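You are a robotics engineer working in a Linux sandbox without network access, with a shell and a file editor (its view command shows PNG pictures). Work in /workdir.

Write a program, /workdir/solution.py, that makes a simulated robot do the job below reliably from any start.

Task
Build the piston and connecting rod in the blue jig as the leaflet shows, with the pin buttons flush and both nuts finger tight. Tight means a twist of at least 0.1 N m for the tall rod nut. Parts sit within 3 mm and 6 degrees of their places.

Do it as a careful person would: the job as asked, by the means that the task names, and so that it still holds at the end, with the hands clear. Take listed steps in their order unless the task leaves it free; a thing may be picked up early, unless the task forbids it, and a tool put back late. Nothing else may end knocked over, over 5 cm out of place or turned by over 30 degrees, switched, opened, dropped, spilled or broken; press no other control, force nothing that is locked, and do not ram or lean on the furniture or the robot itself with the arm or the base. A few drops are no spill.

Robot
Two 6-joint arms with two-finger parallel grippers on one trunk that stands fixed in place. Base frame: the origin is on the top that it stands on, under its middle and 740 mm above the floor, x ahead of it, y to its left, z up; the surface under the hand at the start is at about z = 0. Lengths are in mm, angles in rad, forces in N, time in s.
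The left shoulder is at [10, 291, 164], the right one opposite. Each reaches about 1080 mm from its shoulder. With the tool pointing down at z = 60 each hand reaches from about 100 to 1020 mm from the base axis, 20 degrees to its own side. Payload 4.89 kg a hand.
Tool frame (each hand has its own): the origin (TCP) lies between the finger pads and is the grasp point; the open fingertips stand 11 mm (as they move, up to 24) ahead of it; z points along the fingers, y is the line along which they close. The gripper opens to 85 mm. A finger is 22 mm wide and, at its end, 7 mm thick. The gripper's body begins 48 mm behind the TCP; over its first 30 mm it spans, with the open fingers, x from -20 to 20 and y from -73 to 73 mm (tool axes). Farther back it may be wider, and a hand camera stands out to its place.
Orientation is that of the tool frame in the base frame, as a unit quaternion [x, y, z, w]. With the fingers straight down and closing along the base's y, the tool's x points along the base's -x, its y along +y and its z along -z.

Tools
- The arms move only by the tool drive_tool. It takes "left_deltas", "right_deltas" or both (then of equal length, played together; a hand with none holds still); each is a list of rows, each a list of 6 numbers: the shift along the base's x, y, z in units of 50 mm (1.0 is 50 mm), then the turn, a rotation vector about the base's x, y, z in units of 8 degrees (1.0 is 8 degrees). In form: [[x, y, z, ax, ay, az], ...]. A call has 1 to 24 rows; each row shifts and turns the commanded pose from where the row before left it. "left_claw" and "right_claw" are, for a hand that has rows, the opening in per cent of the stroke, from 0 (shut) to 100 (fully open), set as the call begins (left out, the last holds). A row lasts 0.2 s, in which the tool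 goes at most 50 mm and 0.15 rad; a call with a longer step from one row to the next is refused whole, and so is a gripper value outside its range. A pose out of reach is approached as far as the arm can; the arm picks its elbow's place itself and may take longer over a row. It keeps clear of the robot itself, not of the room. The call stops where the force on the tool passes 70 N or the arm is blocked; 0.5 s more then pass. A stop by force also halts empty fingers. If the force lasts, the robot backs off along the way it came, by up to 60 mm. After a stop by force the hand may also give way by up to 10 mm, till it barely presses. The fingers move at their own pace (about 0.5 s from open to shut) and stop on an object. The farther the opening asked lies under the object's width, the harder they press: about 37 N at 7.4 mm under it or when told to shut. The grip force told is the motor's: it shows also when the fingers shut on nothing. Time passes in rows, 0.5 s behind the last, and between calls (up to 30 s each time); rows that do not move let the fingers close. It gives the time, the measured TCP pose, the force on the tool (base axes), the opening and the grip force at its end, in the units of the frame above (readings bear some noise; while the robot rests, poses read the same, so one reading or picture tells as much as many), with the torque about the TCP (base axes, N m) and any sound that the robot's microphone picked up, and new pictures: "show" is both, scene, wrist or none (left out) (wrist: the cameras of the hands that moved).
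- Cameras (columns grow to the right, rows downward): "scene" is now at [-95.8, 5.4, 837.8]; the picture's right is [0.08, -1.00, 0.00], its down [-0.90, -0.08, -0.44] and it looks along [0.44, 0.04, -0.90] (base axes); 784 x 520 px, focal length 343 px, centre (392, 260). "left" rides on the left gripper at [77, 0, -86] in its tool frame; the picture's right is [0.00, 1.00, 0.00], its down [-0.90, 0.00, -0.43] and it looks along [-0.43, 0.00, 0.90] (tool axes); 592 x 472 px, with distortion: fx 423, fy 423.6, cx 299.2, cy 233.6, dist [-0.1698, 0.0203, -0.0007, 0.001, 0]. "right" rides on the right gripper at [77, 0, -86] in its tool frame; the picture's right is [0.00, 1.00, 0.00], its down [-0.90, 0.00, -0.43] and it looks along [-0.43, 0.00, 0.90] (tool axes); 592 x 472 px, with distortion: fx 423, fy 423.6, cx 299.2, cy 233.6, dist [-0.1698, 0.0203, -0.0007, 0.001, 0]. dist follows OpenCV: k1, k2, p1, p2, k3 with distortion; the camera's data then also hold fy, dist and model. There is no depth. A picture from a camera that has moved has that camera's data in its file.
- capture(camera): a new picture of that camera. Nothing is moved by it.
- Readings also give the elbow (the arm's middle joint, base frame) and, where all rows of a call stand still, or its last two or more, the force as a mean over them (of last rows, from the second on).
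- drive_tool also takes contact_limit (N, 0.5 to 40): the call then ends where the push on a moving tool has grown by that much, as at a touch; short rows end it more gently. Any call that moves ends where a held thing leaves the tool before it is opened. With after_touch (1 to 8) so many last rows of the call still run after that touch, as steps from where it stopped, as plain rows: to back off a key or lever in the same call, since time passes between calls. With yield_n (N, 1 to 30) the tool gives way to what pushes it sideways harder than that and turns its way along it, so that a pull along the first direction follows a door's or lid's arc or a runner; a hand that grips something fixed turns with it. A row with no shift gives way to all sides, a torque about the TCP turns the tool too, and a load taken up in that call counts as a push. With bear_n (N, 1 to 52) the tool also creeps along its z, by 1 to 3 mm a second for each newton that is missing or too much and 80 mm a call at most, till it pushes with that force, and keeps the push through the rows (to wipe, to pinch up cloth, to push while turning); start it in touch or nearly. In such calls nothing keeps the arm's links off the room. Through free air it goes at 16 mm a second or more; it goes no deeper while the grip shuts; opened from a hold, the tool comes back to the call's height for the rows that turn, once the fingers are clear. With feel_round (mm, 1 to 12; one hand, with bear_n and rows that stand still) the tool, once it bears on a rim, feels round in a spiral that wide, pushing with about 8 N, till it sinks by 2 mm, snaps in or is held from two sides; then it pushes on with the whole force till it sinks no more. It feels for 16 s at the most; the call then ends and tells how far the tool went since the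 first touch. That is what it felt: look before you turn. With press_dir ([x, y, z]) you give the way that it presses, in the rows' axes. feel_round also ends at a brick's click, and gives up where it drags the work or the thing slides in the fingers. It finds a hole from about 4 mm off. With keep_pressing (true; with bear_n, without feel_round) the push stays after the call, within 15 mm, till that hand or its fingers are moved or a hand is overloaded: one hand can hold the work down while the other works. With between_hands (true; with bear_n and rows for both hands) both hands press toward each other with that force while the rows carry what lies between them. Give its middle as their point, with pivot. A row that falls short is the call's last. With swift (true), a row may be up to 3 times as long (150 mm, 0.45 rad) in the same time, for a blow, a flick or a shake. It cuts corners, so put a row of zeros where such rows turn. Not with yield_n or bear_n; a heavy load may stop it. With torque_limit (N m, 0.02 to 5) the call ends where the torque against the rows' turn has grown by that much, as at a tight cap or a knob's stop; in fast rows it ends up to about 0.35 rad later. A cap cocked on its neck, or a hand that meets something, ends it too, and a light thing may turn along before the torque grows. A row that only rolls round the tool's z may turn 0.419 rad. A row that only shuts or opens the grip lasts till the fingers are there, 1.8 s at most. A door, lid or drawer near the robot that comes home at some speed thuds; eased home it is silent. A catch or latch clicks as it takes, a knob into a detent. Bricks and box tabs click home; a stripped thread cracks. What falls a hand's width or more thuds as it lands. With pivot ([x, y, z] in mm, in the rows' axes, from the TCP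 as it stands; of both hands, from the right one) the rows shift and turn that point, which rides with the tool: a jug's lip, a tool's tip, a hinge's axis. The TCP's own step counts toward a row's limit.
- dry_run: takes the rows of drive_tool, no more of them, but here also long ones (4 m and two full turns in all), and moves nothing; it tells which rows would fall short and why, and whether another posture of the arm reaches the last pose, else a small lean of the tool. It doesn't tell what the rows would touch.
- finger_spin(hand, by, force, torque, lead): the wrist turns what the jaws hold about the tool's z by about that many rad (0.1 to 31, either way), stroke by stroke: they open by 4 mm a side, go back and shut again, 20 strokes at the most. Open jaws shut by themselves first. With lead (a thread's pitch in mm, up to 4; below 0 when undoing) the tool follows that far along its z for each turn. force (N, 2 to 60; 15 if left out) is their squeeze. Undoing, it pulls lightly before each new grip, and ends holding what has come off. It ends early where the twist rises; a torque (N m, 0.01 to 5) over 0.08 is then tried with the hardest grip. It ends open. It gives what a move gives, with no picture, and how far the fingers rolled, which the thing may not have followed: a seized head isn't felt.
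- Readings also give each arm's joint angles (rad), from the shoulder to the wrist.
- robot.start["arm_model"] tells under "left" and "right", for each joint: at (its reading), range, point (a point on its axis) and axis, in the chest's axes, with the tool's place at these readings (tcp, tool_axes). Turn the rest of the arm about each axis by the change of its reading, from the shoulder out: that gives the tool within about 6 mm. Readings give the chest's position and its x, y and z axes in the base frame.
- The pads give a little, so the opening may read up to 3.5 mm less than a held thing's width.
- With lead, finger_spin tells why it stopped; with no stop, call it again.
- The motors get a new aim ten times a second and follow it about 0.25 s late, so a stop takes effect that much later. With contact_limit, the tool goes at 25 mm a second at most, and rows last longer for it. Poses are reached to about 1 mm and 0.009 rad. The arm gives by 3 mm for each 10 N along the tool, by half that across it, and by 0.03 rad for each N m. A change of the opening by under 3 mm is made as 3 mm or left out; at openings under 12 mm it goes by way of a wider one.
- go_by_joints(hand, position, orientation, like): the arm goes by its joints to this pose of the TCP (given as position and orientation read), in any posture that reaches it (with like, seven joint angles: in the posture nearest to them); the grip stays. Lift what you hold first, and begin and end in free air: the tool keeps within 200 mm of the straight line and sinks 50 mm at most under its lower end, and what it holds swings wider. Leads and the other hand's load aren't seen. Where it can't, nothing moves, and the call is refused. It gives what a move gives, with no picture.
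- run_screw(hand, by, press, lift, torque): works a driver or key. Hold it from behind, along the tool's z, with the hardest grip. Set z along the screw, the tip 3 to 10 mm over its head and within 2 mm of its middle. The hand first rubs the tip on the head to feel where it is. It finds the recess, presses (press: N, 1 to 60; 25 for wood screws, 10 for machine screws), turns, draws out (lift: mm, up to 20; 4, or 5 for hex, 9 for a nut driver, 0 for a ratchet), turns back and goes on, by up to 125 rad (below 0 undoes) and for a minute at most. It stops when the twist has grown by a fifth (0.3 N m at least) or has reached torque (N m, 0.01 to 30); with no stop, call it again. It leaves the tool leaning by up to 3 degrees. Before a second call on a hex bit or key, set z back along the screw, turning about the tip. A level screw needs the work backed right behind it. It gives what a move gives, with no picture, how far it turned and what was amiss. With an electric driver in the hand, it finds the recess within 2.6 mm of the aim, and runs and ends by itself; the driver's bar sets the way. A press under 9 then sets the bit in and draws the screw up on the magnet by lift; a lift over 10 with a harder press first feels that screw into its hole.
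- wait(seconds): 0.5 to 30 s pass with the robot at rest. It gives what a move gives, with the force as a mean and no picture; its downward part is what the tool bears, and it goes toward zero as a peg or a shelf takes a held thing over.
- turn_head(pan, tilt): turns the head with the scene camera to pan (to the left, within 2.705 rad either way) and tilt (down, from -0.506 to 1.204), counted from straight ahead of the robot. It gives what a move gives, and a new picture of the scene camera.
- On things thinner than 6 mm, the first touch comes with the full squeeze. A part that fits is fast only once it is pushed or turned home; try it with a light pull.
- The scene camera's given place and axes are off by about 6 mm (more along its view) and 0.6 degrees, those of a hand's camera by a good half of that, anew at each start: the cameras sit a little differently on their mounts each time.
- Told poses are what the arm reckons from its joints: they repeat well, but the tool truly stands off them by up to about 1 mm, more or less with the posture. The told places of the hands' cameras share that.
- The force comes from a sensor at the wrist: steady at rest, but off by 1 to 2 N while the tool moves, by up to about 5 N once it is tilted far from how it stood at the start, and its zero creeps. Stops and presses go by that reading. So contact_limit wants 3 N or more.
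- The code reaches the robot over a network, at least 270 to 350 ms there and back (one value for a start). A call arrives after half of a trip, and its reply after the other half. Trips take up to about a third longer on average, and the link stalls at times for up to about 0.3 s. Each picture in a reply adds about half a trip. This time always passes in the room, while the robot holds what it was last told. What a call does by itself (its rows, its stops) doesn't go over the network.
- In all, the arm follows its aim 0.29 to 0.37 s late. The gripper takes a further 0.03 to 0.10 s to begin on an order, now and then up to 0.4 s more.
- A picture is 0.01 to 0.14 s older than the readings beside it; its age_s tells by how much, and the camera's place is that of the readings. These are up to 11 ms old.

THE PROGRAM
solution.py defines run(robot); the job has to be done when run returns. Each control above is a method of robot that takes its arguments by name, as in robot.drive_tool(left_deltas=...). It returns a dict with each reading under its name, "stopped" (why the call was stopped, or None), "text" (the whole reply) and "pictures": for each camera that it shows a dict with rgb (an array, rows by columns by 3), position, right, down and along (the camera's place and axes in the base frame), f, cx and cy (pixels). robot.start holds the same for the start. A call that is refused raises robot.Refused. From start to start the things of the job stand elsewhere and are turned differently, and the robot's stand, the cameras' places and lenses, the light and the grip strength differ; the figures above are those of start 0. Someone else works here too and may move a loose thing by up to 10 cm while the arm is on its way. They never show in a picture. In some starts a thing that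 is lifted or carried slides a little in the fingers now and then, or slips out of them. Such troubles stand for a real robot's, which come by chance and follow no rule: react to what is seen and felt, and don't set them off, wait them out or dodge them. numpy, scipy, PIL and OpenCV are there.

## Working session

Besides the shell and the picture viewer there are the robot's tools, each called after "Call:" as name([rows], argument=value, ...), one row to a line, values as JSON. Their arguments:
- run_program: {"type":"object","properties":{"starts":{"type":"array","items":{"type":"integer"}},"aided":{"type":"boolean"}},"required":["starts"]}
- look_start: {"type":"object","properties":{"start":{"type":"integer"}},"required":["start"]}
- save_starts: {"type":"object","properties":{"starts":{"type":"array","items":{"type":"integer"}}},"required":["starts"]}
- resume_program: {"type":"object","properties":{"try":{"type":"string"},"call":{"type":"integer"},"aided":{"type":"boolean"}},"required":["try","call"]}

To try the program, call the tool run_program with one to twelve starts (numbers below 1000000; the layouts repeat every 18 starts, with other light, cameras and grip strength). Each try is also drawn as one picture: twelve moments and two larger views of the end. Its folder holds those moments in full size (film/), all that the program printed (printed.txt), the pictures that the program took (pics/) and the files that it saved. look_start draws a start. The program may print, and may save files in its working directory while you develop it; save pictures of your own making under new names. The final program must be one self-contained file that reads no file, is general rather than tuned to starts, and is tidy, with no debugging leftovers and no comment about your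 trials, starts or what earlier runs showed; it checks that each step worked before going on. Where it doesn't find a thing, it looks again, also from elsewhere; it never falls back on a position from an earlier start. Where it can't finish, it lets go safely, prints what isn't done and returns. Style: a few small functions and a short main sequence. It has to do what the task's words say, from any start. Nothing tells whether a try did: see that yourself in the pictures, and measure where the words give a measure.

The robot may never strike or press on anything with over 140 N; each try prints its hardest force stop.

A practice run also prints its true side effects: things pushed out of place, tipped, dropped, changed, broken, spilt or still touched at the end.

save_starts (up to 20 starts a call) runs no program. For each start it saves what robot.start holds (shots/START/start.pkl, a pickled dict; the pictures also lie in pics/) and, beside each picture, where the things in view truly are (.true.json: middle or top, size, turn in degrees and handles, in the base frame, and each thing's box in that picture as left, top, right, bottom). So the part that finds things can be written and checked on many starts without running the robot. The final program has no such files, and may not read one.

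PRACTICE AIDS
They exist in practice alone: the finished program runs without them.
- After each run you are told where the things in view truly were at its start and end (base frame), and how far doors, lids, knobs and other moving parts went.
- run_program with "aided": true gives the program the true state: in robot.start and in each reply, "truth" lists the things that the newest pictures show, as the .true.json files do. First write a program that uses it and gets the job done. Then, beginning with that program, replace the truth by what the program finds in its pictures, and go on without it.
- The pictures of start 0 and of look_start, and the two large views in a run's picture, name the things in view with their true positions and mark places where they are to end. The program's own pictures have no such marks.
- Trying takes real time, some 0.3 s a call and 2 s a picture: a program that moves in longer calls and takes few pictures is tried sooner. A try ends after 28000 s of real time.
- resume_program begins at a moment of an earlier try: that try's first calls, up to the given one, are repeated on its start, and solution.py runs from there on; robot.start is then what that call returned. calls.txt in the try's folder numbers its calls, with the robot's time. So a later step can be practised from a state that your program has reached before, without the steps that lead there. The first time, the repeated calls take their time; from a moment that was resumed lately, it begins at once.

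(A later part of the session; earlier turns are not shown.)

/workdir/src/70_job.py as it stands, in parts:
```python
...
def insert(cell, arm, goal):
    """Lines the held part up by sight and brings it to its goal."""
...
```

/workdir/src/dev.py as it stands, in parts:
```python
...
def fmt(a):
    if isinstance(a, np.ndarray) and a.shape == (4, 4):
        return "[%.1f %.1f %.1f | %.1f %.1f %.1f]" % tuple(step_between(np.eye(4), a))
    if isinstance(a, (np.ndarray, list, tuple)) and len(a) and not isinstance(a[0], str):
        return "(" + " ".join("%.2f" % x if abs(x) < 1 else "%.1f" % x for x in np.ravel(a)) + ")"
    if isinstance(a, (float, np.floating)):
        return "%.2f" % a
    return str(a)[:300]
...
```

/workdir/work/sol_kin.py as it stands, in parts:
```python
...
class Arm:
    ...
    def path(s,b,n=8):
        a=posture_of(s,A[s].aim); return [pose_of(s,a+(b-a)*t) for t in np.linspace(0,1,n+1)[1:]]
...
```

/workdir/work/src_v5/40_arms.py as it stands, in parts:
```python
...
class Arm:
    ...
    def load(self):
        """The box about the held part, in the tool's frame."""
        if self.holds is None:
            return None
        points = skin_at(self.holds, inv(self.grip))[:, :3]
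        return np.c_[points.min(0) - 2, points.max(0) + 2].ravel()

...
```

```bash
cd /workdir; sort -k4 -n /tmp/mem.txt | tail -2; pkill -f "free -m" ; pkill sleep; for s in 39 42; do echo "--- $s"; sed -n '/===== pin buttons/,$p' runs/026_start$s/log.txt | grep -v " pic [0-9]* [a-z]*$" | sed 's/  */ /g' | cut -c1-170 | head -34; done
```

```text
23:59 Mem: 3984 1894 1915 13 401 2090
23:58 Mem: 3984 1944 1854 13 412 2040
--- 39
 283.1 ===== pin buttons cpu 76.65 MB 106 284 00:04
 301.8 press 1 5.50 [14.7 -15.1 13.5 | -115.2 115.2 22.4] -2.02 (0.10 -0.30 1.4) True BORE pis -0.6 pin -1.6
 301.8 fault left left hand would fall short: row 8, 9, 10 (row 8: the arm would meet the robot's body; short by 5.0 mm and 0.0 rad; another posture of the arm reaches 
 301.8 fault left left hand would fall short: row 8, 9, 10 (row 8: the arm would meet the robot's body; short by 5.0 mm and 0.0 rad; another posture of the arm reaches 
 301.8 fault left left hand would fall short: row 8, 9, 10 (row 8: the arm would meet the robot's body; short by 6.0 mm and 0.0 rad; another posture of the arm reaches 
 325.2 fault right right hand would fall short: row 9 (row 9: the arm would meet the other arm; short by 30.0 mm and 0.0 rad; another posture of the arm reaches the last
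 325.2 fault right right hand would fall short: row 9 (row 9: the arm would meet the other arm; short by 30.0 mm and 0.0 rad; another posture of the arm reaches the last
 325.2 fault right right hand would fall short: row 9 (row 9: the arm would meet the other arm; short by 30.0 mm and 0.0 rad; another posture of the arm reaches the last
 338.1 take first button right [-0.0 -5.5 20.4 | 123.4 -123.4 8.1] 28 8.50 (3.5 21.5)
 338.1 confirm pin board [0.4 0.3 0.0 | -0.0 0.0 -0.1] 0.82
 338.1 confirm first button [-0.1 0.0 0.0 | -0.0 -0.0 -0.1] 0.66
 355.3 pic 26 right TRUE-belief (0.21 1.2 -0.61) tilt 73 yaw -92.00
 355.3 in hand first button (0.03 0.13 -0.17 2.0 -1.1 -0.14) -> (-0.02 0.07 -1.7) 0.66
 366.0 inspect first button [-0.2 0.2 0.1 | -0.6 -0.0 -0.3] 0.50
 387.5 press 1 5.50 [14.7 -15.1 13.5 | -115.2 115.2 22.4] -1.92 (0.10 -1.6 2.0) False BORE pis -0.6 pin -1.6
 399.5 take first button left [-0.0 -10.6 18.2 | -123.4 123.4 8.1] 28 8.50 (7.1 7.5)
 399.5 confirm first button [-0.1 0.3 0.1 | -0.0 0.1 -0.2] 0.74
 412.9 pic 29 left TRUE-belief (-0.10 0.38 -0.68) tilt 88 yaw -9.00
 412.9 in hand first button (-0.02 -0.93 0.60 0.62 0.00 -0.09) -> (-0.03 -0.01 1.2) 0.67
 412.9 sighted piston [0.2 -0.2 -0.0 | 0.0 -0.0 -0.3] 0.70
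 419.3 feed first button (0.00 0.00 0.00) -2.88 (0.40 0.70 0.40) BORE pis -0.6 pin 0.4 but -22.6
 433.8 press -1 0 [-0.0 -16.7 19.8 | -119.3 119.3 15.7] -1.71 (0.50 2.2 0.00) True BORE pis 0.4 pin 1.4
 440.1 pic 30 left piston 0 t0 on pin 1 t2 button -111 t119
 440.1 brass 0.91
 458.2 brass 0.91
 458.2 SETBACK the first button is not in its place
 462.2 locate first button [328.7 -122.2 11.0 | 0.1 -127.2 -127.2] 0.44
 474.3 closely first button [338.8 -121.2 18.5 | -11.3 -10.4 85.1] 0.33
 474.3 brass 0.90
 474.3 brass 0.89
 474.3 locate first button [217.2 -119.4 8.1 | 93.8 7.5 7.9] 0.46
 490.6 closely first button [217.9 -122.7 11.0 | 89.7 8.0 8.0] 0.30
 490.6 brass 1.00
 490.6 brass 0.93
--- 42
 297.6 ===== pin buttons cpu 71.28 MB 105 282 00:05
 297.6 fault left left hand would fall short: row 7, 8 (row 7: the arm would meet the robot's body; short by 6.0 mm and 0.0 rad; another posture of the arm reaches the 
 297.6 fault left left hand would fall short: row 7, 8 (row 7: the arm would meet the robot's body; short by 6.0 mm and 0.0 rad; another posture of the arm reaches the 
 297.6 fault left left hand would fall short: row 8, 9, 10 (row 8: the arm would meet the robot's body; short by 5.0 mm and 0.0 rad; another posture of the arm reaches 
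 297.6 fault left left hand would fall short: row 8, 9 (row 8: the arm would meet the robot's body; short by 5.0 mm and 0.0 rad; another posture of the arm reaches the 
 316.0 take first button left [-10.6 0.0 18.4 | -110.9 123.4 -54.7] 28 8.50 (34.4 36.5)
 316.0 confirm pin board [1.5 0.6 -0.1 | -0.0 0.0 -0.2] 0.85
 316.0 confirm first button [-0.0 0.0 -0.0 | -0.0 -0.0 -0.1] 0.58
 333.4 pic 26 left TRUE-belief (1.3 -0.03 -0.19) tilt 75 yaw -33.00
 333.4 in hand first button (0.14 0.12 0.16 0.91 -1.4 0.12) -> (0.21 0.23 2.1) 0.38
 343.1 inspect first button [-0.4 0.4 -0.1 | -0.5 -0.0 -0.0] 0.50
 361.1 press 1 5.50 [14.7 -15.1 13.5 | -115.2 115.2 22.4] -1.86 (0.80 -3.0 -0.20) False BORE pis 0.2 pin -0.8
 368.3 take first button left [-9.1 -10.6 15.8 | -109.5 105.7 -21.8] 28 8.50 (6.9 7.5)
 368.3 confirm first button [-0.4 1.3 0.2 | 0.6 0.3 -1.0] 0.59
 386.5 pic 29 left TRUE-belief (0.55 -0.46 -0.18) tilt 89 yaw -176.00
 386.5 in hand first button (0.03 -0.53 0.44 0.12 0.00 0.14) -> (0.07 -0.01 0.88) 0.45
 386.5 sighted piston [0.4 -0.2 -0.0 | 0.0 0.0 -0.8] 0.72
 393.1 feed first button (0.00 0.00 0.00) -4.05 (0.80 2.1 -1.6) BORE pis 1.2 pin 1.2 but -20.8
 411.1 press -1 0 [-0.0 -19.0 17.6 | -115.2 115.2 22.4] -1.60 (0.50 4.9 -2.7) False BORE pis 1.2 pin 1.2
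 417.9 pic 30 left piston 0 t0 on pin 0 t0 button -88 t180
 417.9 brass 0.94
 429.8 brass 0.96
 429.8 SETBACK the first button is not in its place
 433.8 locate first button [301.7 71.5 0.0 | 90.0 0.0 0.0] 0.49
 445.1 closely first button [299.8 69.5 0.2 | 90.0 1.9 -0.4] 0.65
 445.1 brass 2.75
 455.1 take first button left [0.0 35.5 0.0 | 69.3 69.3 -69.3] 21.60 60 (1.4 0.00)
 455.1 confirm first button [0.2 -0.0 -0.3 | 0.0 -0.2 -0.0] 0.57
 466.6 pic 36 left TRUE-belief (1.2 -0.70 -0.86) tilt 179 yaw -51.00
 466.6 in hand first button (0.00 -0.32 0.24 -0.70 -0.03 -0.00) -> (0.02 -0.01 0.87) 0.47
 474.9 inspect first button [-0.1 -0.1 0.1 | -0.6 0.0 -0.0] 0.56
 485.8 take first button left [-0.0 35.5 0.0 | 90.0 0.0 0.0] 21.60 60 (0.59 0.00)
 485.8 confirm first button [-0.8 0.0 -0.9 | 0.0 -0.2 -0.0] 0.61
 498.5 fault left left hand would fall short: row 6, 7 (row 6: the arm would meet the other arm; short by 115.0 mm and 0.0 rad; another posture of the arm reaches the l
```

```bash
cd /workdir; awk '$1>385 && $1<414' runs/026_start42/moves.txt | sed 's/  */ /g' | cut -c1-230; echo; awk '$1>411 && $1<436' runs/026_start39/moves.txt | sed 's/  */ /g' | cut -c1-230
```

```text
 386.5 left n18 [271.5 50.4 82.1 | 123.2 123.7 -7.9] miss (0.14 0.12 0.23 0.12 -0.07 0.27) F (0.90 0.70 -1.0) w 14.1 BORE pis 0.2 pin -0.8 but -50.8
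 388.5 left n1 [271.7 50.4 80.8 | 124.8 122.2 -8.1] miss (0.16 -0.15 -0.14 0.24 0.00 -0.22) F (0.70 0.50 -1.2) w 14.1 BORE pis 0.2 pin -0.8 but -50.8
 393.1 left n18 [271.3 20.5 80.6 | 124.5 121.9 -8.4] miss (-0.23 3.9 -0.34 -0.17 -0.08 -0.21) F (0.80 2.1 -1.6) w 14.1 {'contact_limit': 7} stopped in row 18 (left hand): the force on the tool changed BORE pis 1.2 pin 1.2 but -20.
 394.5 left n1 [271.3 20.6 80.6 | 124.5 121.9 -8.4] miss (0.00 0.10 0.00 0.00 0.00 0.00) F (0.50 1.2 -1.1) w 22.4 BORE pis 1.2 pin 0.2
 397.2 left n8 [271.4 26.3 120.8 | 124.5 121.9 -8.4] miss (0.04 0.38 0.57 0.00 0.00 0.00) F (0.40 0.60 -1.2) w 22.4 {'contact_limit': 25} BORE pis 0.2 pin 0.2
 399.1 left n2 [271.0 26.3 200.9 | 124.5 121.9 -8.2] miss (-0.36 0.38 0.94 -0.00 -0.16 0.01) F (0.50 0.80 -1.5) w 22.4 BORE pis 0.2 pin 0.2
 400.6 left n1 [271.0 26.3 200.8 | 124.5 121.9 -8.4] miss (-0.18 0.19 0.37 0.00 0.08 -0.01) F (0.80 1.0 -1.3) w 6.8 BORE pis 0.2 pin 0.2
 402.7 left n6 [271.4 61.4 81.6 | 115.4 115.4 -22.8] miss (0.04 0.70 1.1 -0.02 0.32 -0.04) F (0.60 1.1 -1.3) w 6.8 BORE pis 0.2 pin 0.2
 403.9 left n1 [271.5 60.2 79.9 | 115.3 115.3 -22.6] miss (0.14 -0.50 -0.58 -0.02 0.16 -0.01) F (0.80 1.2 -1.5) w 6.8 BORE pis 0.2 pin 0.2
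 405.1 left n1 [271.6 60.2 79.9 | 115.3 115.3 -22.6] miss (0.24 -0.50 -0.58 -0.02 0.16 -0.01) F (0.90 1.0 -1.6) w 6.8 BORE pis 0.2 pin 0.2
 406.4 left n1 [271.8 60.2 80.8 | 115.3 115.3 -22.6] miss (0.44 -0.50 0.32 -0.02 0.16 -0.01) F (0.70 1.1 -1.7) w 6.8 BORE pis 0.2 pin 0.2
 411.1 left n19 [271.3 25.1 80.5 | 115.4 115.6 -22.4] miss (-0.05 1.4 0.02 0.24 0.25 0.06) F (0.50 4.9 -2.7) w 6.8 {'contact_limit': 7} BORE pis 1.2 pin 1.2
 413.8 left n8 [271.5 61.9 80.5 | 115.3 115.3 -22.6] miss (0.14 1.2 0.02 -0.02 0.16 -0.01) F (0.90 1.0 -1.7) w 6.8 {'contact_limit': 25} BORE pis 0.2 pin 0.2

 412.9 left n8 [271.7 -0.4 81.6 | 123.9 123.2 -8.0] miss (-0.55 0.12 -0.29 0.13 0.06 -0.29) F (-0.50 0.20 0.50) w 13.5 BORE pis -0.6 pin -1.6 but -51.6
 414.8 left n1 [272.5 -0.2 80.4 | 123.5 123.0 -8.4] miss (0.23 -0.08 -0.08 0.34 -0.02 0.01) F (0.10 0.10 0.70) w 13.5 BORE pis -0.6 pin -1.6 but -51.6
 419.3 left n18 [272.0 -29.0 80.2 | 123.4 122.9 -8.6] miss (-0.25 5.1 -0.28 0.18 -0.02 0.01) F (0.40 0.70 0.40) w 13.5 {'contact_limit': 7} stopped in row 18 (left hand): the force on the tool changed BORE pis -0.6 pin 0.4 but -22
 420.6 left n1 [272.0 -28.9 80.1 | 123.1 122.7 -9.1] miss (0.00 0.10 -0.10 -0.49 0.01 0.08) F (0.40 0.70 -0.20) w 21.6 BORE pis -0.6 pin 0.4 but -26.6
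 423.3 left n9 [272.2 -23.5 120.0 | 123.1 122.7 -9.1] miss (0.19 -0.03 0.18 -0.25 0.00 0.04) F (0.20 0.30 0.00) w 21.6 {'contact_limit': 25} BORE pis -0.6 pin 0.4 but -26.6
 425.3 left n2 [272.0 -23.6 200.2 | 123.1 122.7 -8.5] miss (-0.01 -0.13 0.21 -0.00 -0.24 0.06) F (0.50 0.80 -0.30) w 21.6 BORE pis -0.6 pin 0.4 but -26.6
 426.6 left n1 [272.0 -23.6 200.5 | 123.3 122.7 -8.7] miss (-0.01 -0.06 0.40 0.00 0.04 -0.06) F (0.70 0.70 0.00) w 5.2 BORE pis -0.6 pin 0.4 but -26.6
 428.5 left n5 [272.0 7.9 82.8 | 119.4 119.1 -15.5] miss (-0.26 0.29 0.11 0.05 -0.18 -0.10) F (0.10 0.90 1.2) w 5.2 BORE pis -0.6 pin 0.4
 433.8 left n19 [271.9 -28.1 82.3 | 119.9 119.1 -15.0] miss (-0.33 1.3 -0.39 0.54 -0.21 -0.34) F (0.50 2.2 0.00) w 4.4 {'contact_limit': 7} stopped in row 19 (left hand): the force on the tool changed BORE pis 0.4 pin 1.4
```

```bash
cd /workdir; for s in 43 45 47 48 50 51; do echo "--- $s"; grep -E "feed .*button|press|SETBACK|UNFIN|pic.*pin.*button" runs/026_start$s/log.txt | sed 's/  */ /g; s/\[[^]]*\]//; s/(0.00 0.00 0.00)//' | cut -c1-120 | head -16; done
```

```text
--- 43
 283.7 press -1 5.50  -1.63 (-0.30 0.40 0.90) False BORE pis 1.2 pin 1.2
 304.4 press 1 5.50  -1.58 (0.60 -3.7 0.80) False BORE pis -0.8 pin -0.8
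 351.6 SETBACK the first button has slid too far in the fingers
 351.6 SETBACK there is nowhere to put the first button
 351.6 SETBACK there is nowhere to put the first button
 351.6 SETBACK there is nowhere to put the first button
 351.6 SETBACK there is nowhere to put the first button
 351.6 SETBACK there is nowhere to put the first button
 351.6 SETBACK there is nowhere to put the first button
 351.6 SETBACK there is nowhere to put the first button
 351.6 SETBACK there is nowhere to put the first button
 351.6 SETBACK there is nowhere to put the first button
 351.6 SETBACK there is nowhere to put the first button
 351.6 SETBACK there is nowhere to put the first button
 351.6 UNFINISHED there is nowhere to put the first button
--- 45
 138.7 SETBACK the piston is not where it was
 356.2 press -1 5.50  -1.25 (0.70 2.4 0.00) True BORE pis 0.6 pin -0.4
 382.3 press 1 5.50  -1.63 (-0.40 -3.3 0.30) False BORE pis -1.4 pin -1.4
 413.4 feed first button  -1.42 (-0.10 0.60 0.00) BORE pis -0.4 pin -0.4 but -24.4
 429.8 press -1 0  -0.64 (0.30 6.2 1.2) False BORE pis -0.4 pin 1.6 but -17.4
 436.8 pic 31 left piston -1 t0 on pin -0 t5 button -18 t90
 454.7 press -1 0  -0.54 (0.60 2.9 0.00) True BORE pis 0.6 pin 2.6 but -16.4
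 487.8 feed second button  -1.75 (0.00 -0.90 0.10) BORE pis -0.4 pin 0.6 but -17.4 but 21.6
 506.8 press 1 0  0.62 (-0.20 -2.3 1.3) True BORE pis -1.4 pin -0.4 but -19.4 but 17.6
 513.4 pic 34 left piston -1 t0 on pin -1 t8 button -19 t90 button 18 t90
 515.4 pic 35 right piston -1 t0 on pin -1 t8 button -19 t90 button 18 t90
 534.0 pic 36 right piston -1 t0 on pin -1 t8 button -19 t90
 579.3 pic 39 right piston -1 t0 on pin -1 t8 button -19 t90 button 18 t90
 633.0 pic 42 right piston -1 t0 on pin -1 t8 button -19 t90
 647.5 SETBACK the right arm did not get there (stopped in row 9 (right hand): the held thing left the tool; the command
 902.5 SETBACK the right arm has no way out
--- 47
 296.0 press -1 5.50  -1.06 (-0.80 0.10 0.00) True BORE pis 1.5 pin -0.5
 317.6 press 1 5.50  -0.78 (-1.0 -2.5 -1.0) True BORE pis -0.5 pin -2.5
 348.2 feed first button  -1.58 (-0.70 1.2 -0.60) BORE pis 0.5 pin -1.5 but -23.5
 365.4 press -1 0  -0.48 (-0.70 6.7 0.90) False BORE pis 0.5 pin 2.5 but -16.5
 371.7 pic 27 left piston -0 t0 on pin 2 t1 button -17 t90
 389.4 press -1 0  -1.18 (-1.1 1.5 -0.70) True BORE pis 1.5 pin 3.5 but -15.5
 416.5 feed second button  -1.47 (-0.90 -1.5 -0.60) BORE pis -0.5 pin 2.5 but -16.5 but 22.5
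 434.6 press 1 0  1.97 (-0.30 -2.2 -0.60) True BORE pis -0.5 pin 0.5 but -18.5 but 18.5
 440.9 pic 30 left piston -0 t0 on pin -0 t6 button -18 t90 button 19 t90
 443.1 pic 31 right piston -0 t0 on pin -0 t6 button -18 t90 button 19 t90
 463.0 pic 32 right piston -0 t0 on pin -0 t6 button -18 t90
 496.7 pic 35 right piston -0 t0 on pin -0 t7 button -18 t90
 539.4 pic 38 right piston -0 t0 on pin 1 t7 button -18 t90
 971.7 ===== pressing the buttons flush again cpu 140.02 MB 115 281 00:30
 988.7 press -1 0  -1.48 (-0.30 1.5 -0.20) True BORE pis 1.5 pin 3.5 but -15.5
1001.1 press 1 0  2.97 (-1.1 -2.3 -0.30) True BORE pis 0.5 pin 1.5 but -17.5
--- 48
 281.5 press -1 5.50  -1.18 (-1.1 1.7 0.20) True BORE pis 0.8 pin 0.8
 303.2 press 1 5.50  -0.88 (-0.50 -4.2 2.0) False BORE pis -1.2 pin -1.2
 337.7 feed first button  2.86 (-0.90 -0.10 -0.20) BORE pis -1.2 pin -0.2 but -29.2
 341.3 feed first button (0.02 0.00 1.5) 1.46 (-0.90 0.50 0.00) BORE pis -0.2 pin 1.8 but -27.2
 359.4 press -1 0  -0.59 (-0.60 2.1 -0.40) True BORE pis 0.8 pin 1.8
 365.9 pic 29 left piston 1 t0 on pin 2 t7 button -100 t180 button 166 t94
 384.0 SETBACK the first button is not in its place
 804.4 UNFINISHED the first button is not in its place
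--- 50
 266.8 press -1 5.50  -1.44 (-0.90 2.2 1.0) True BORE pis 1.0 pin -0.0
 289.1 press 1 5.50  -0.29 (-0.40 -3.3 2.0) True BORE pis -1.0 pin -2.0
 319.2 feed first button  -3.14 (-1.0 1.6 1.4) BORE pis -0.0 pin 1.0 but -22.0
 337.6 press -1 0  -0.92 (-0.10 1.5 0.10) True BORE pis 1.0 pin 2.0 but -17.0
 343.8 pic 27 left piston -0 t0 on pin 2 t13 button -17 t90 button 214 t94
 361.6 press -1 0  -0.42 (-0.40 2.7 0.80) True BORE pis 1.0 pin 3.0 but -16.0
 398.1 feed second button  -1.26 (0.20 -2.4 0.40) BORE pis -1.0 pin 1.0 but -18.0 but 23.0
 412.9 press 1 0  1.35 (0.00 -3.5 2.2) True BORE pis -1.0 pin -1.0 but -20.0 but 18.0
 419.0 pic 30 left piston -1 t0 on pin -1 t15 button -20 t90 button 17 t90
 420.9 pic 31 right piston -1 t0 on pin -1 t15 button -20 t90 button 17 t90
 440.6 pic 32 right piston -1 t0 on pin -1 t15 button -20 t90
 473.4 pic 35 right piston -1 t0 on pin -1 t17 button -20 t90 button 17 t90
 514.2 pic 38 right piston -1 t0 on pin -1 t17 button -20 t90
 679.7 SETBACK the first nut is not where it was
1052.3 ===== pressing the buttons flush again cpu 152.50 MB 114 282 00:34
1069.5 press -1 0  3.58 (-0.70 0.00 -0.20) True BORE pis -0.0 pin 1.0 but -18.0
--- 51
 295.4 press -1 5.50  -1.03 (0.10 4.6 2.1) False BORE pis 0.6 pin -0.4
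 316.3 press 1 5.50  -1.04 (0.70 -2.0 0.30) True BORE pis -1.4 pin -2.4
 348.2 feed first button  -2.35 (0.70 1.7 0.70) BORE pis -0.4 pin 0.6 but -24.4
 363.4 press -1 0  -0.75 (-0.20 5.2 0.20) False BORE pis 0.6 pin 1.6 but -17.4
 370.0 pic 29 left piston -1 t0 on pin 1 t5 button -18 t90 button 196 t94
 387.4 press -1 0  -0.85 (0.20 2.0 0.20) True BORE pis 0.6 pin 2.6 but -16.4
 417.1 feed second button  -2.16 (0.30 -1.0 0.40) BORE pis -0.4 pin 1.6 but -17.4 but 21.6
 433.9 press 1 0  0.51 (1.9 -1.7 0.40) True BORE pis -0.4 pin -1.4 but -19.4 but 17.6
 439.9 pic 32 left piston -0 t0 on pin -1 t1 button -20 t90 button 18 t90
 441.8 pic 33 right piston -0 t0 on pin -1 t1 button -20 t90 button 18 t90
 460.6 pic 34 right piston -0 t0 on pin -1 t1 button -20 t90
 499.3 pic 37 right piston -0 t0 on pin -1 t1 button -20 t90
 535.3 pic 40 right piston -0 t0 on pin -1 t1 button -20 t90
 797.5 SETBACK the right arm did not get there (stopped in row 4 (right hand): the held thing left the tool; the command
 856.4 SETBACK the fingers missed the second nut
1109.5 ===== pressing the buttons flush again cpu 177.57 MB 115 286 00:34
```

```bash
cd /workdir; echo "--- 40"; sed -n '/===== piston/,$p' runs/026_start40/log.txt | grep -v " pic [0-9]* [a-z]*$" | sed 's/  */ /g' | cut -c1-150 | head -22; echo "--- 43"; grep -E "locate (rack|pin board)" runs/026_start43/log.txt; sed -n '/===== pin buttons/,$p' runs/026_start43/log.txt | sed 's/  */ /g' | cut -c1-150 | head -14;  awk '$1>304' runs/026_start43/moves.txt | sed 's/  */ /g' | cut -c1-150
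```

```text
--- 40
 100.1 ===== piston cpu 60.57 MB 95 279 00:00
 136.8 take piston left [0.0 0.0 41.9 | 31.3 -177.3 0.0] 70 10.00 (0.00 0.00)
 136.8 confirm piston [0.7 0.0 0.2 | -0.0 0.0 1.4] 0.82
 154.1 pic 18 left TRUE-belief (-0.55 -0.09 -1.2) tilt 0 yaw -90.00
 154.1 in hand piston (-0.43 -0.26 -0.70 -0.18 0.19 0.24) -> (-0.13 -0.13 -0.26) 0.73
 154.1 sighted jig [0.5 0.4 0.1 | -0.0 0.0 -0.2] 0.63
 165.4 feed piston (0.00 0.00 0.00) 3.55 (0.00 0.20 -0.60) 
 168.3 feed piston (0.67 1.3 -0.00) 4.55 (-0.20 0.30 -1.1) 
 171.3 feed piston (1.5 0.09 0.00) 3.85 (-1.3 0.50 0.90) 
 174.2 feed piston (0.83 -1.3 0.00) 4.05 (-1.3 0.80 0.20) 
 177.3 feed piston (-0.67 -1.3 0.00) 3.25 (0.40 0.90 0.30) 
 180.4 feed piston (-1.5 -0.09 -0.00) 2.15 (0.40 0.10 -0.50) 
 183.4 feed piston (-0.83 1.3 -0.00) 3.25 (-0.50 -0.90 -0.70) 
 186.2 feed piston (1.3 2.7 -0.00) 5.15 (0.10 -1.1 -0.50) 
 189.4 feed piston (2.7 -1.3 0.00) 5.25 (-0.60 1.2 1.6) 
 192.7 feed piston (-1.3 -2.7 0.00) 4.15 (0.60 1.2 0.20) 
 195.9 feed piston (-2.7 1.3 -0.00) 3.85 (2.0 -0.40 -0.20) 
 203.0 pic 19 left TRUE-belief (-0.99 -0.74 -0.25) tilt 2 yaw -90.00
 203.0 in hand piston (-0.50 -0.20 0.46 0.55 -1.3 0.23) -> (-0.18 -0.07 0.91) 0.73
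 203.0 sighted jig [0.3 0.3 0.1 | -0.0 0.0 -0.2] 0.64
 216.9 feed piston (0.00 0.00 0.00) 3.68 (-0.20 -0.40 -0.70) 
 219.9 feed piston (0.67 1.3 -0.00) 4.18 (-0.40 -1.1 -0.20) 
--- 43
  42.8 locate rack [361.5 136.1 0.0 | 0.0 0.0 20.9] 0.75
  94.1 locate pin board [223.7 326.3 0.0 | -0.0 -0.0 -154.0] 0.72
 286.2 ===== pin buttons cpu 72.26 MB 105 284 00:04
 304.4 press 1 5.50 [14.7 -15.1 13.5 | -115.2 115.2 22.4] -1.58 (0.60 -3.7 0.80) False BORE pis -0.8 pin -0.8
 304.4 fault left left hand would fall short: row 9 (row 9: the arm would meet the robot's body; short by 128.0 mm and 0.0 rad; another posture of the
 304.4 fault left left hand would fall short: row 9 (row 9: the arm would meet the robot's body; short by 128.0 mm and 0.0 rad; another posture of the
 304.4 fault left left hand would fall short: row 9 (row 9: the arm would meet the robot's body; short by 133.0 mm and 0.0 rad; another posture of the
 323.2 fault left left hand would fall short: row 9 (row 9: the arm would meet the robot's body; short by 128.0 mm and 0.0 rad; another posture of the
 323.2 fault left left hand would fall short: row 9 (row 9: the arm would meet the robot's body; short by 128.0 mm and 0.0 rad; another posture of the
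 323.2 fault left left hand would fall short: row 9, 10 (row 9: the arm would meet the robot's body; short by 133.0 mm and 0.0 rad; another posture of
 323.2 fault left left hand would fall short: row 9, 10 (row 9: the arm would meet the robot's body; short by 133.0 mm and 0.0 rad; another posture of
 330.3 take first button left [-10.2 -5.5 17.7 | -111.0 114.9 -37.7] 28 8.50 (30.0 21.5)
 330.3 pic 25 left
 330.3 confirm pin board [0.4 1.1 0.1 | -0.0 0.0 -0.2] 0.74
 330.3 confirm first button [0.1 0.0 0.0 | -0.0 -0.0 -0.1] 0.77
 351.6 pic 26 left TRUE-belief (-0.65 -0.97 4.1) tilt 119 yaw 137.00
 304.4 right n19 [289.3 -59.8 75.9 | -115.2 115.2 22.2] miss (0.63 -1.4 -0.46 -0.06 -0.08 -0.02) F (0.60 -3.7 0.80) w 22.1 {'contact_limit': 7} BORE p
 309.6 right n8 [288.5 -95.8 75.9 | -115.2 115.2 22.2] miss (-0.18 -0.42 -0.46 0.02 -0.16 -0.04) F (0.10 0.10 -0.60) w 22.1 {'contact_limit': 25} BORE
 319.1 right n1 [288.6 -96.2 109.3 | -115.2 115.2 22.2] miss (-0.08 -0.82 -0.69 0.02 -0.16 -0.04) F (0.30 -0.20 -0.60) w 22.1 BORE pis -0.8 pin -0.8
 323.2 right n16 [510.0 -441.2 521.6 | 30.8 177.2 0.0] miss (0.06 -0.00 -0.39 -0.02 -0.11 0.30) F (0.30 0.30 -0.40) w 22.1 BORE pis -0.8 pin -0.8
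 326.6 left n1 [510.0 441.4 521.9 | -31.1 177.1 0.0] miss (0.10 0.03 -0.09 0.02 -0.11 -0.09) F (0.10 -0.20 -0.20) w 28.5 BORE pis -0.8 pin -0.8
 330.3 left n14 [275.4 356.1 89.5 | -87.1 -131.5 33.0] miss (-0.06 0.15 -0.46 0.23 0.20 -0.08) F (-0.20 -0.60 1.7) w 28.5 BORE pis -0.8 pin -0.8
 332.0 left n1 [275.3 355.0 89.8 | -87.2 -131.5 32.8] miss (-0.34 0.51 -0.30 0.31 0.12 0.07) F (-0.10 -0.60 1.8) w 28.5 BORE pis -0.8 pin -0.8
 333.1 left n1 [276.4 354.2 89.7 | -88.0 -131.1 33.3] miss (0.76 -0.29 -0.40 -0.23 0.08 -0.38) F (-0.40 -0.20 1.9) w 28.5 BORE pis -0.8 pin -0.8
 334.2 left n1 [275.3 354.2 90.6 | -87.4 -131.6 33.5] miss (-0.34 -0.29 0.50 -0.27 0.10 0.16) F (-0.40 -0.30 2.1) w 28.5 BORE pis -0.8 pin -0.8
 336.8 left n9 [256.2 347.8 55.1 | -87.3 -131.8 32.7] miss (-0.36 -0.59 -0.38 0.24 -0.24 0.19) F (-0.50 -0.40 2.1) w 28.5 {'contact_limit': 9} BORE pi
 337.9 left n1 [256.4 347.8 55.2 | -87.3 -131.8 32.7] miss (-0.16 -0.59 -0.28 0.24 -0.24 0.19) F (-0.30 -0.30 2.0) w 28.5 BORE pis -0.8 pin -0.8
 339.0 left n1 [256.4 347.8 55.2 | -87.3 -131.8 32.7] miss (-0.16 -0.59 -0.28 0.24 -0.24 0.19) F (-0.30 -0.40 1.8) w 28.5 BORE pis -0.8 pin -0.8
 340.1 left n1 [256.7 348.9 55.2 | -87.9 -131.1 33.5] miss (0.14 0.51 -0.28 -0.33 0.14 -0.36) F (-0.30 -1.0 1.8) w 28.5 BORE pis -0.8 pin -0.8
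 341.3 left n1 [256.7 348.9 55.3 | -87.8 -131.1 33.5] miss (0.07 0.25 -0.04 -0.08 0.19 -0.11) F (-0.20 -0.70 2.8) w 13.6 BORE pis -0.8 pin -0.8
 343.1 left n5 [249.8 364.6 55.0 | -87.3 -131.6 33.2] miss (1.1 0.04 0.78 0.00 0.05 0.16) F (0.50 -1.5 4.9) w 13.6 {'contact_limit': 20} BORE pis -0.8
 346.2 left n3 [248.4 365.3 170.5 | -87.4 -131.7 33.0] miss (-0.35 0.74 0.51 0.03 -0.10 0.16) F (-0.60 -0.60 0.30) w 13.6 BORE pis -0.8 pin -0.8
 351.6 left n22 [410.5 -81.9 54.1 | -115.7 -115.5 -21.8] miss (0.50 0.20 0.04 -0.14 0.02 -0.08) F (0.40 -0.20 0.30) w 14.1 BORE pis -0.8 pin -0.8
```

View /workdir/runs/026_start43/film.png

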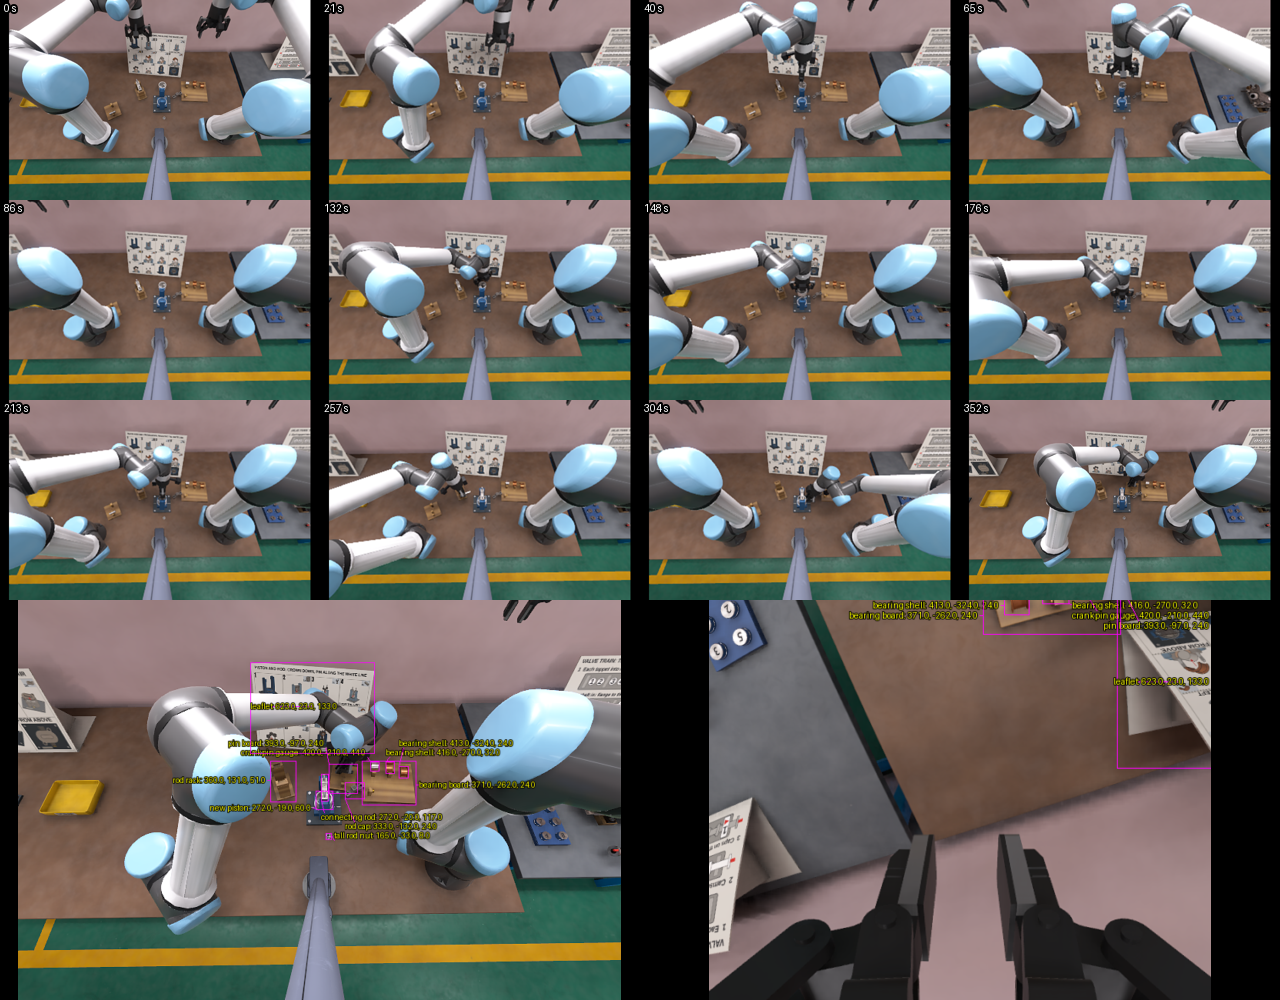

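```bash
cd /workdir
grep -n -E "^ *(2[01][0-9]) " runs/026_start42/calls.txt | cut -c1-110 | sed -n '1,22p'; cat work/exp14.py
```

```text
200:200 430.2 s capture
201:201 431.1 s dry_run
202:202 433.8 s drive_tool
203:203 434.2 s capture
204:204 435.4 s dry_run
205:205 438.0 s drive_tool
206:206 438.3 s capture
207:207 439.0 s dry_run
208:208 440.4 s drive_tool
209:209 445.1 s drive_tool
210:210 445.5 s capture
211:211 448.9 s dry_run
212:212 450.5 s drive_tool
213:213 455.1 s drive_tool
214:214 455.4 s capture
215:215 458.5 s drive_tool
216:216 460.1 s drive_tool
217:217 461.9 s drive_tool
218:218 462.9 s dry_run
219:219 464.3 s drive_tool

def truths(cell, replies):
    J = inv(cell.things["jig"]); out = {}
    for reply in replies:
        for t in reply.get("truth") or []:
            if t["name"] in ("new piston", "gudgeon pin", "pin button") and "centre" in t:
                c = apply(J, t["centre"])
                if abs(c[0]) < 100 and abs(c[1]) < 140:
                    out["%s(%.0f %.0f %.0f t%s)" % (t["name"][-3:], *c, t["tilt"])] = 1
    return " ".join(out)

def run(robot):
    cell = Cell(robot); resumed(cell, [0] * 12)
    for a in cell.arms:
        a.aim, a.opening = a.pose, a.width
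    arm = arm_beside(cell, SIDE); J = cell.things["jig"][:3, :3]
    ref = arm.pose
    def at(dx, dy, dz):
        return frame(J @ (dx, dy * SIDE, dz)) @ ref
    def say(tag, look=True):
        print(tag, fmt(J.T @ step_between(ref, arm.pose)[:3]), fmt(J.T @ arm.reading[arm.side + "_force"]), truths(cell, [robot.capture(camera=arm.side)]) if look else "")
    say("start")
    for dx, dz, force in ((0, 0, 12), (0, 0, 17), (0, 0, 22), (1, 0, 17), (-1, 0, 17), (-2, 0, 17), (0, 1, 17), (0, -1, 17), (0, 2, 17)):
        arm.glide([frame(J @ (0, 5 * SIDE, 0)) @ arm.aim], 3)
        arm.glide([at(dx, 4, dz), at(dx, -12, dz)], 2, contact_limit=force)
        say((dx, dz, force))
        print("      T", fmt(J.T @ arm.reading[arm.side + "_ft_torque"]), "other", fmt(J.T @ arm.reading[cell.other(arm).side + "_force"]), arm.width, (arm.reading["stopped"] or "")[:30])
```

```bash
cd /workdir; sed -n '172,186p' runs/026_start42/calls.txt; ls runs/026_start42/*.pkl; python3 - <<'E'
import pickle,numpy as np,sys
sys.path.insert(0,'/workdir'); import solution as S
d=pickle.load(open('runs/026_start42/views/029.pkl','rb'))
J=d['things']['jig']; print(S.fmt(J)); 
for t in d['truth']: print(t)
print(S.fmt(d['grip']), S.fmt(np.linalg.inv(J)@d['meta']['tool']))
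E
python3 work/dv.py 026_start42 28,29 -r 130 -s 2.5 -c 2
```

```text
172 377.9 s drive_tool
173 379.8 s drive_tool
174 380.4 s dry_run
175 381.9 s drive_tool
176 386.5 s drive_tool
177 386.9 s capture
178 388.5 s drive_tool
179 393.1 s drive_tool
180 394.5 s drive_tool
181 397.2 s drive_tool
182 397.7 s dry_run
183 399.1 s drive_tool
184 400.6 s drive_tool
185 402.7 s drive_tool
186 403.9 s drive_tool
runs/026_start42/state08.pkl
runs/026_start42/state09.pkl
runs/026_start42/state10.pkl
runs/026_start42/state11.pkl
runs/026_start42/state12.pkl
[271.3 -18.8 0.0 | 0.0 -0.0 180.0]
{'name': 'new piston', 'centre': [272.0, -19.0, 60.0], 'size': [56.0, 56.0, 48.0], 'yaw': -91.0, 'tilt': 1, 'foot_top_z': [36.0, 85.0]}
{'name': 'connecting rod', 'centre': [272.0, -20.0, 117.0], 'size': [20.0, 74.0, 134.0], 'yaw': -90.0, 'tilt': 0, 'foot_top_z': [51.0, 184.0]}
{'name': 'gudgeon pin', 'centre': [272.0, -18.0, 63.0], 'size': [42.0, 14.0, 14.0], 'yaw': 89.0, 'tilt': 3, 'foot_top_z': [55.0, 71.0]}
{'name': 'pin button', 'centre': [272.0, 32.0, 64.0], 'size': [14.0, 14.0, 17.0], 'yaw': -176.0, 'tilt': 89, 'foot_top_z': [54.0, 74.0]}
{'name': 'bearing shell', 'centre': [357.0, -289.0, 32.0], 'size': [25.0, 47.0, 23.0], 'yaw': -88.0, 'tilt': 0, 'foot_top_z': [21.0, 44.0]}
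{'name': 'crankpin gauge', 'centre': [355.0, -229.0, 44.0], 'size': [26.0, 33.0, 33.0], 'yaw': -88.0, 'tilt': 0, 'foot_top_z': [27.0, 61.0]}
{'name': 'bearing shell', 'centre': [359.0, -344.0, 24.0], 'size': [25.0, 47.0, 23.0], 'yaw': -88.0, 'tilt': 180, 'foot_top_z': [12.0, 35.0]}
{'name': 'rod cap', 'centre': [194.0, -267.0, 18.0], 'size': [20.0, 75.0, 35.0], 'yaw': 43.0, 'tilt': 0, 'foot_top_z': [0.0, 35.0]}
{'name': 'tall rod nut', 'centre': [428.0, -286.0, 8.0], 'size': [17.0, 17.0, 15.0], 'yaw': 157.0, 'tilt': 0, 'foot_top_z': [0.0, 15.0]}
{'name': 'tall rod nut', 'centre': [408.0, -87.0, 8.0], 'size': [17.0, 17.0, 15.0], 'yaw': 41.0, 'tilt': 0, 'foot_top_z': [0.0, 15.0]}
{'name': 'rod rack', 'centre': [225.0, 116.0, 51.0], 'size': [68.0, 104.0, 102.0], 'yaw': -68.0, 'tilt': 0, 'foot_top_z': [0.0, 102.0]}
{'name': 'bearing board', 'centre': [312.0, -286.0, 24.0], 'size': [190.0, 170.0, 47.0], 'yaw': -88.0, 'tilt': 0, 'foot_top_z': [0.0, 47.0]}
{'name': 'pin board', 'centre': [174.0, 261.0, 24.0], 'size': [96.0, 110.0, 47.0], 'yaw': -63.0, 'tilt': 0, 'foot_top_z': [0.0, 47.0]}
{'name': 'leaflet', 'centre': [574.0, 52.0, 133.0], 'size': [420.0, 193.0, 265.0], 'yaw': -99.0, 'tilt': 0, 'foot_top_z': [0.0, 265.0]}
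[-9.1 -10.6 15.8 | -109.5 105.7 -21.8] [-0.0 -69.9 82.5 | -123.7 123.3 7.9]
```

View /workdir/work/m.png

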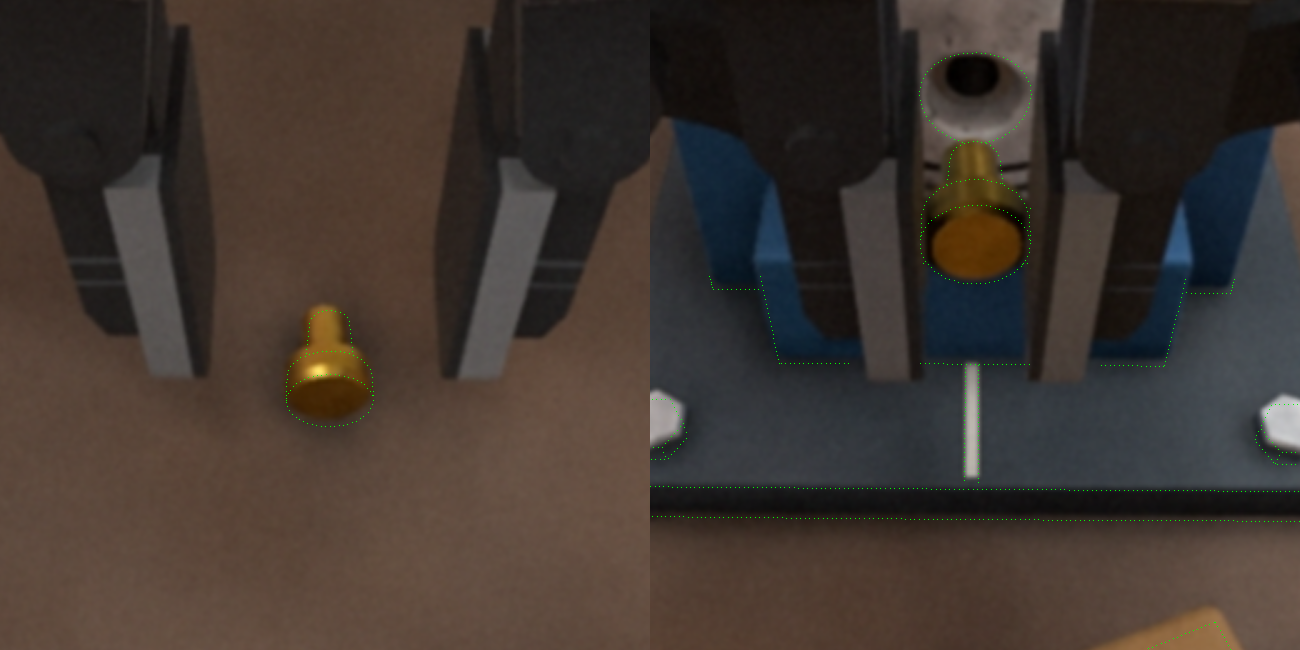

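```bash
cd /workdir; for p in "45 413.4" "45 487.8" "47 348.2" "47 416.5" "48 341.3" "50 319.2" "50 398.1" "51 348.2" "51 417.1"; do set -- $p; echo "$p: $(awk -v t=$2 '$1>=t-0.05 && $1<t+19' runs/026_start$1/moves.txt | sed 's/.*F (\([^)]*\)) w \([0-9.]*\).*BORE/w\2/; s/pis //; s/pin //; s/but //g' | uniq | tr '\n' '|')"; done
```

```text
45 413.4: w13.6 -0.4 -0.4 -24.4|w21.6 -0.4 -0.4 -24.4|w5.2 -0.4 -0.4 -24.4|w5.2 -0.4 1.6 -17.4|
45 487.8: w14.0 -0.4 0.6 -17.4 21.6|w22.4 -0.4 0.6 -17.4 23.6|w5.2 -0.4 0.6 -17.4 23.6|w5.2 -0.4 1.6 -17.4 23.6|
47 348.2: w14.1 0.5 -1.5 -23.5|w22.5 -0.5 -2.5 -25.5|w6.9 -0.5 -2.5 -25.5|w6.9 0.5 2.5 -16.5|
47 416.5: w14.1 -0.5 2.5 -16.5 22.5|w22.5 0.5 2.5 -16.5 24.5|w6.9 0.5 2.5 -16.5 24.5|w6.9 -0.5 0.5 -18.5 18.5|
48 341.3: w13.9 -0.2 1.8 -27.2|w22.4 -0.2 1.8|w6.5 -0.2 1.8|w6.5 0.8 1.8|
50 319.2: w14.0 -0.0 1.0 -22.0|w22.4 -0.0 1.0 -24.0|w5.2 -0.0 1.0 -24.0|w4.5 1.0 2.0 -17.0|
50 398.1: w14.0 -1.0 1.0 -18.0 23.0|w22.4 -0.0 2.0 -17.0 24.0|w22.8 -0.0 2.0 -17.0 24.0|w5.2 -0.0 2.0 -17.0 24.0|w4.9 -1.0 -1.0 -20.0 18.0|w6.3 -1.0 -1.0 -20.0 17.0|
51 348.2: w13.9 -0.4 0.6 -24.4|w21.4 -1.4 -0.4 -25.4|w5.6 -1.4 -0.4 -25.4|w5.6 0.6 1.6 -17.4|w5.6 -1.4 0.6 -18.4|
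51 417.1: w13.9 -0.4 1.6 -17.4 21.6|w21.4 -0.4 1.6 -17.4 23.6|w5.6 -0.4 1.6 -17.4 23.6|w5.3 -0.4 -1.4 -19.4 17.6|
```

```bash
cd /workdir; cat > work/boards.py <<'E'
import sys,glob,pickle,numpy as np
for run in sys.argv[1:]:
    last={}; out=[]
    for f in sorted(glob.glob(run+'/views/*.pkl')):
        d=pickle.load(open(f,'rb'))
        for t in d['truth']:
            if t['name'] in ('pin board','bearing board','rod rack'):
                p=np.r_[t['centre'][:2],t['yaw']]
                if t['name'] in last and abs(p-last[t['name']]).max()>1.5: out.append('%s@%s %s'%(t['name'][:3],f[-7:-4],(p-last[t['name']]).astype(int)))
                last[t['name']]=p
    print(run[5:],'; '.join(out))
E
python3 work/boards.py runs/022_* runs/026_*; echo; sed -n '/===== upper shell/,$p' runs/026_start45/log.txt | grep -v " pic [0-9]* [a-z]*$" | sed 's/  */ /g' | cut -c1-130 | head -24; grep -A3 "take first button" runs/026_start48/log.txt | head -3 | cut -c1-120; grep "TRUE-b" runs/026_start*/log.txt | grep -E "tilt (8[5-9]|9[0-5]) " | cut -c10-100
```

```text
022_start19 pin@032 [-9 49  3]
022_start20 pin@024 [2 0 0]
022_start23 
022_start25 
022_start30 
022_start4 
026_start39 
026_start40 
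026_start42 
026_start43 pin@026 [ 171 -422  -36]; rod@026 [ 0 -5 -4]
026_start45 
026_start47 
026_start48 pin@028 [-2 -1 -1]
026_start50 
026_start51 

 610.4 ===== upper shell cpu 99.81 MB 109 282 00:15
 633.0 take upper shell right [0.0 0.0 -41.9 | -0.0 -0.0 180.0] 39.20 20.40 (0.00 0.00)
 633.0 pic 42 right piston -1 t0 on pin -1 t8 button -19 t90
 633.0 confirm bearing board [-0.5 0.6 -0.0 | -0.0 0.0 0.1] 0.82
 633.0 confirm upper shell [-0.0 -0.0 0.0 | -0.0 0.0 -0.1] 0.57
 647.5 STOP right [352.6 -295.2 259.7 | 150.9 97.9 -0.2] stopped in row 9 (right hand): the held thing left the tool; the commande
 647.5 SOUND ['thud']
 647.5 SETBACK the right arm did not get there (stopped in row 9 (right hand): the held thing left the tool; the commanded pose is
 654.4 locate upper shell [313.0 -321.6 13.5 | -139.0 -110.9 3.3] 0.41
 667.0 closely upper shell [301.0 -323.5 36.2 | 0.0 -0.0 77.2] 0.29
 667.0 locate upper shell [301.0 -323.7 36.2 | -0.0 -0.0 77.1] 0.26
 685.1 closely upper shell [301.4 -326.4 36.2 | -0.0 -0.0 77.9] 0.29
 685.1 locate upper shell [353.1 -291.9 217.9 | -152.6 -95.3 -0.2] 0.21
 710.3 locate upper shell [300.5 -325.4 36.2 | -0.0 -0.0 81.0] 0.28
 730.8 closely upper shell [297.6 -323.4 36.2 | -0.0 -0.0 77.7] 0.29
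 730.8 locate upper shell [317.5 -331.6 11.3 | 130.5 106.9 14.1] 0.29
 751.3 closely upper shell [300.6 -324.1 36.2 | -0.0 -0.0 78.0] 0.29
 751.3 locate upper shell [327.6 -326.1 25.3 | 79.6 50.0 50.0] 0.16
 816.2 locate upper shell [316.3 -331.1 10.1 | 134.2 108.7 12.4] 0.36
 838.8 closely upper shell [315.4 -322.8 13.7 | 133.7 115.6 4.7] 0.27
 838.8 locate upper shell [300.7 -324.4 36.1 | 5.5 -7.1 74.2] 0.31
 869.3 closely upper shell [301.5 -324.0 36.2 | 0.0 -0.0 75.5] 0.29
 869.3 locate upper shell [349.0 -297.7 217.9 | 110.3 -142.1 0.2] 0.11
 902.5 SETBACK the right arm has no way out
 311.2 take first button left [-9.1 -10.6 15.8 | -109.5 105.7 -21.8] 28 8.50 (32.1 7.5)
 311.2 pic 27 left
 311.2 confirm pin board [0.9 1.5 0.2 | -0.0 0.0 -0.4] 0.80
start39/log.txt: 412.9 pic 29 left TRUE-belief (-0.10 0.38 -0.68) tilt 88 yaw -9.00
start42/log.txt: 386.5 pic 29 left TRUE-belief (0.55 -0.46 -0.18) tilt 89 yaw -176.00
start45/log.txt: 404.2 pic 30 left TRUE-belief (-0.83 2.3 -1.3) tilt 90 yaw 2.00
start45/log.txt: 480.9 pic 33 right TRUE-belief (0.26 0.48 -1.1) tilt 88 yaw -8.00
start47/log.txt: 339.4 pic 26 left TRUE-belief (0.26 1.7 0.35) tilt 89 yaw -176.00
start47/log.txt: 408.7 pic 29 right TRUE-belief (0.15 -2.0 -1.6) tilt 88 yaw -40.00
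start48/log.txt: 329.0 pic 28 left TRUE-belief (1.3 2.1 -0.27) tilt 87 yaw -174.00
start50/log.txt: 312.4 pic 26 left TRUE-belief (1.5 0.79 0.15) tilt 87 yaw -19.00
start50/log.txt: 389.0 pic 29 right TRUE-belief (0.50 -1.7 -1.5) tilt 88 yaw -5.00
start50/log.txt: 580.7 pic 42 right TRUE-belief (1.2 0.03 -0.55) tilt 91 yaw -122.00
start51/log.txt: 341.6 pic 28 left TRUE-belief (-0.32 2.2 0.26) tilt 89 yaw -176.00
start51/log.txt: 410.8 pic 31 right TRUE-belief (0.14 -0.25 -1.3) tilt 88 yaw -6.00
```

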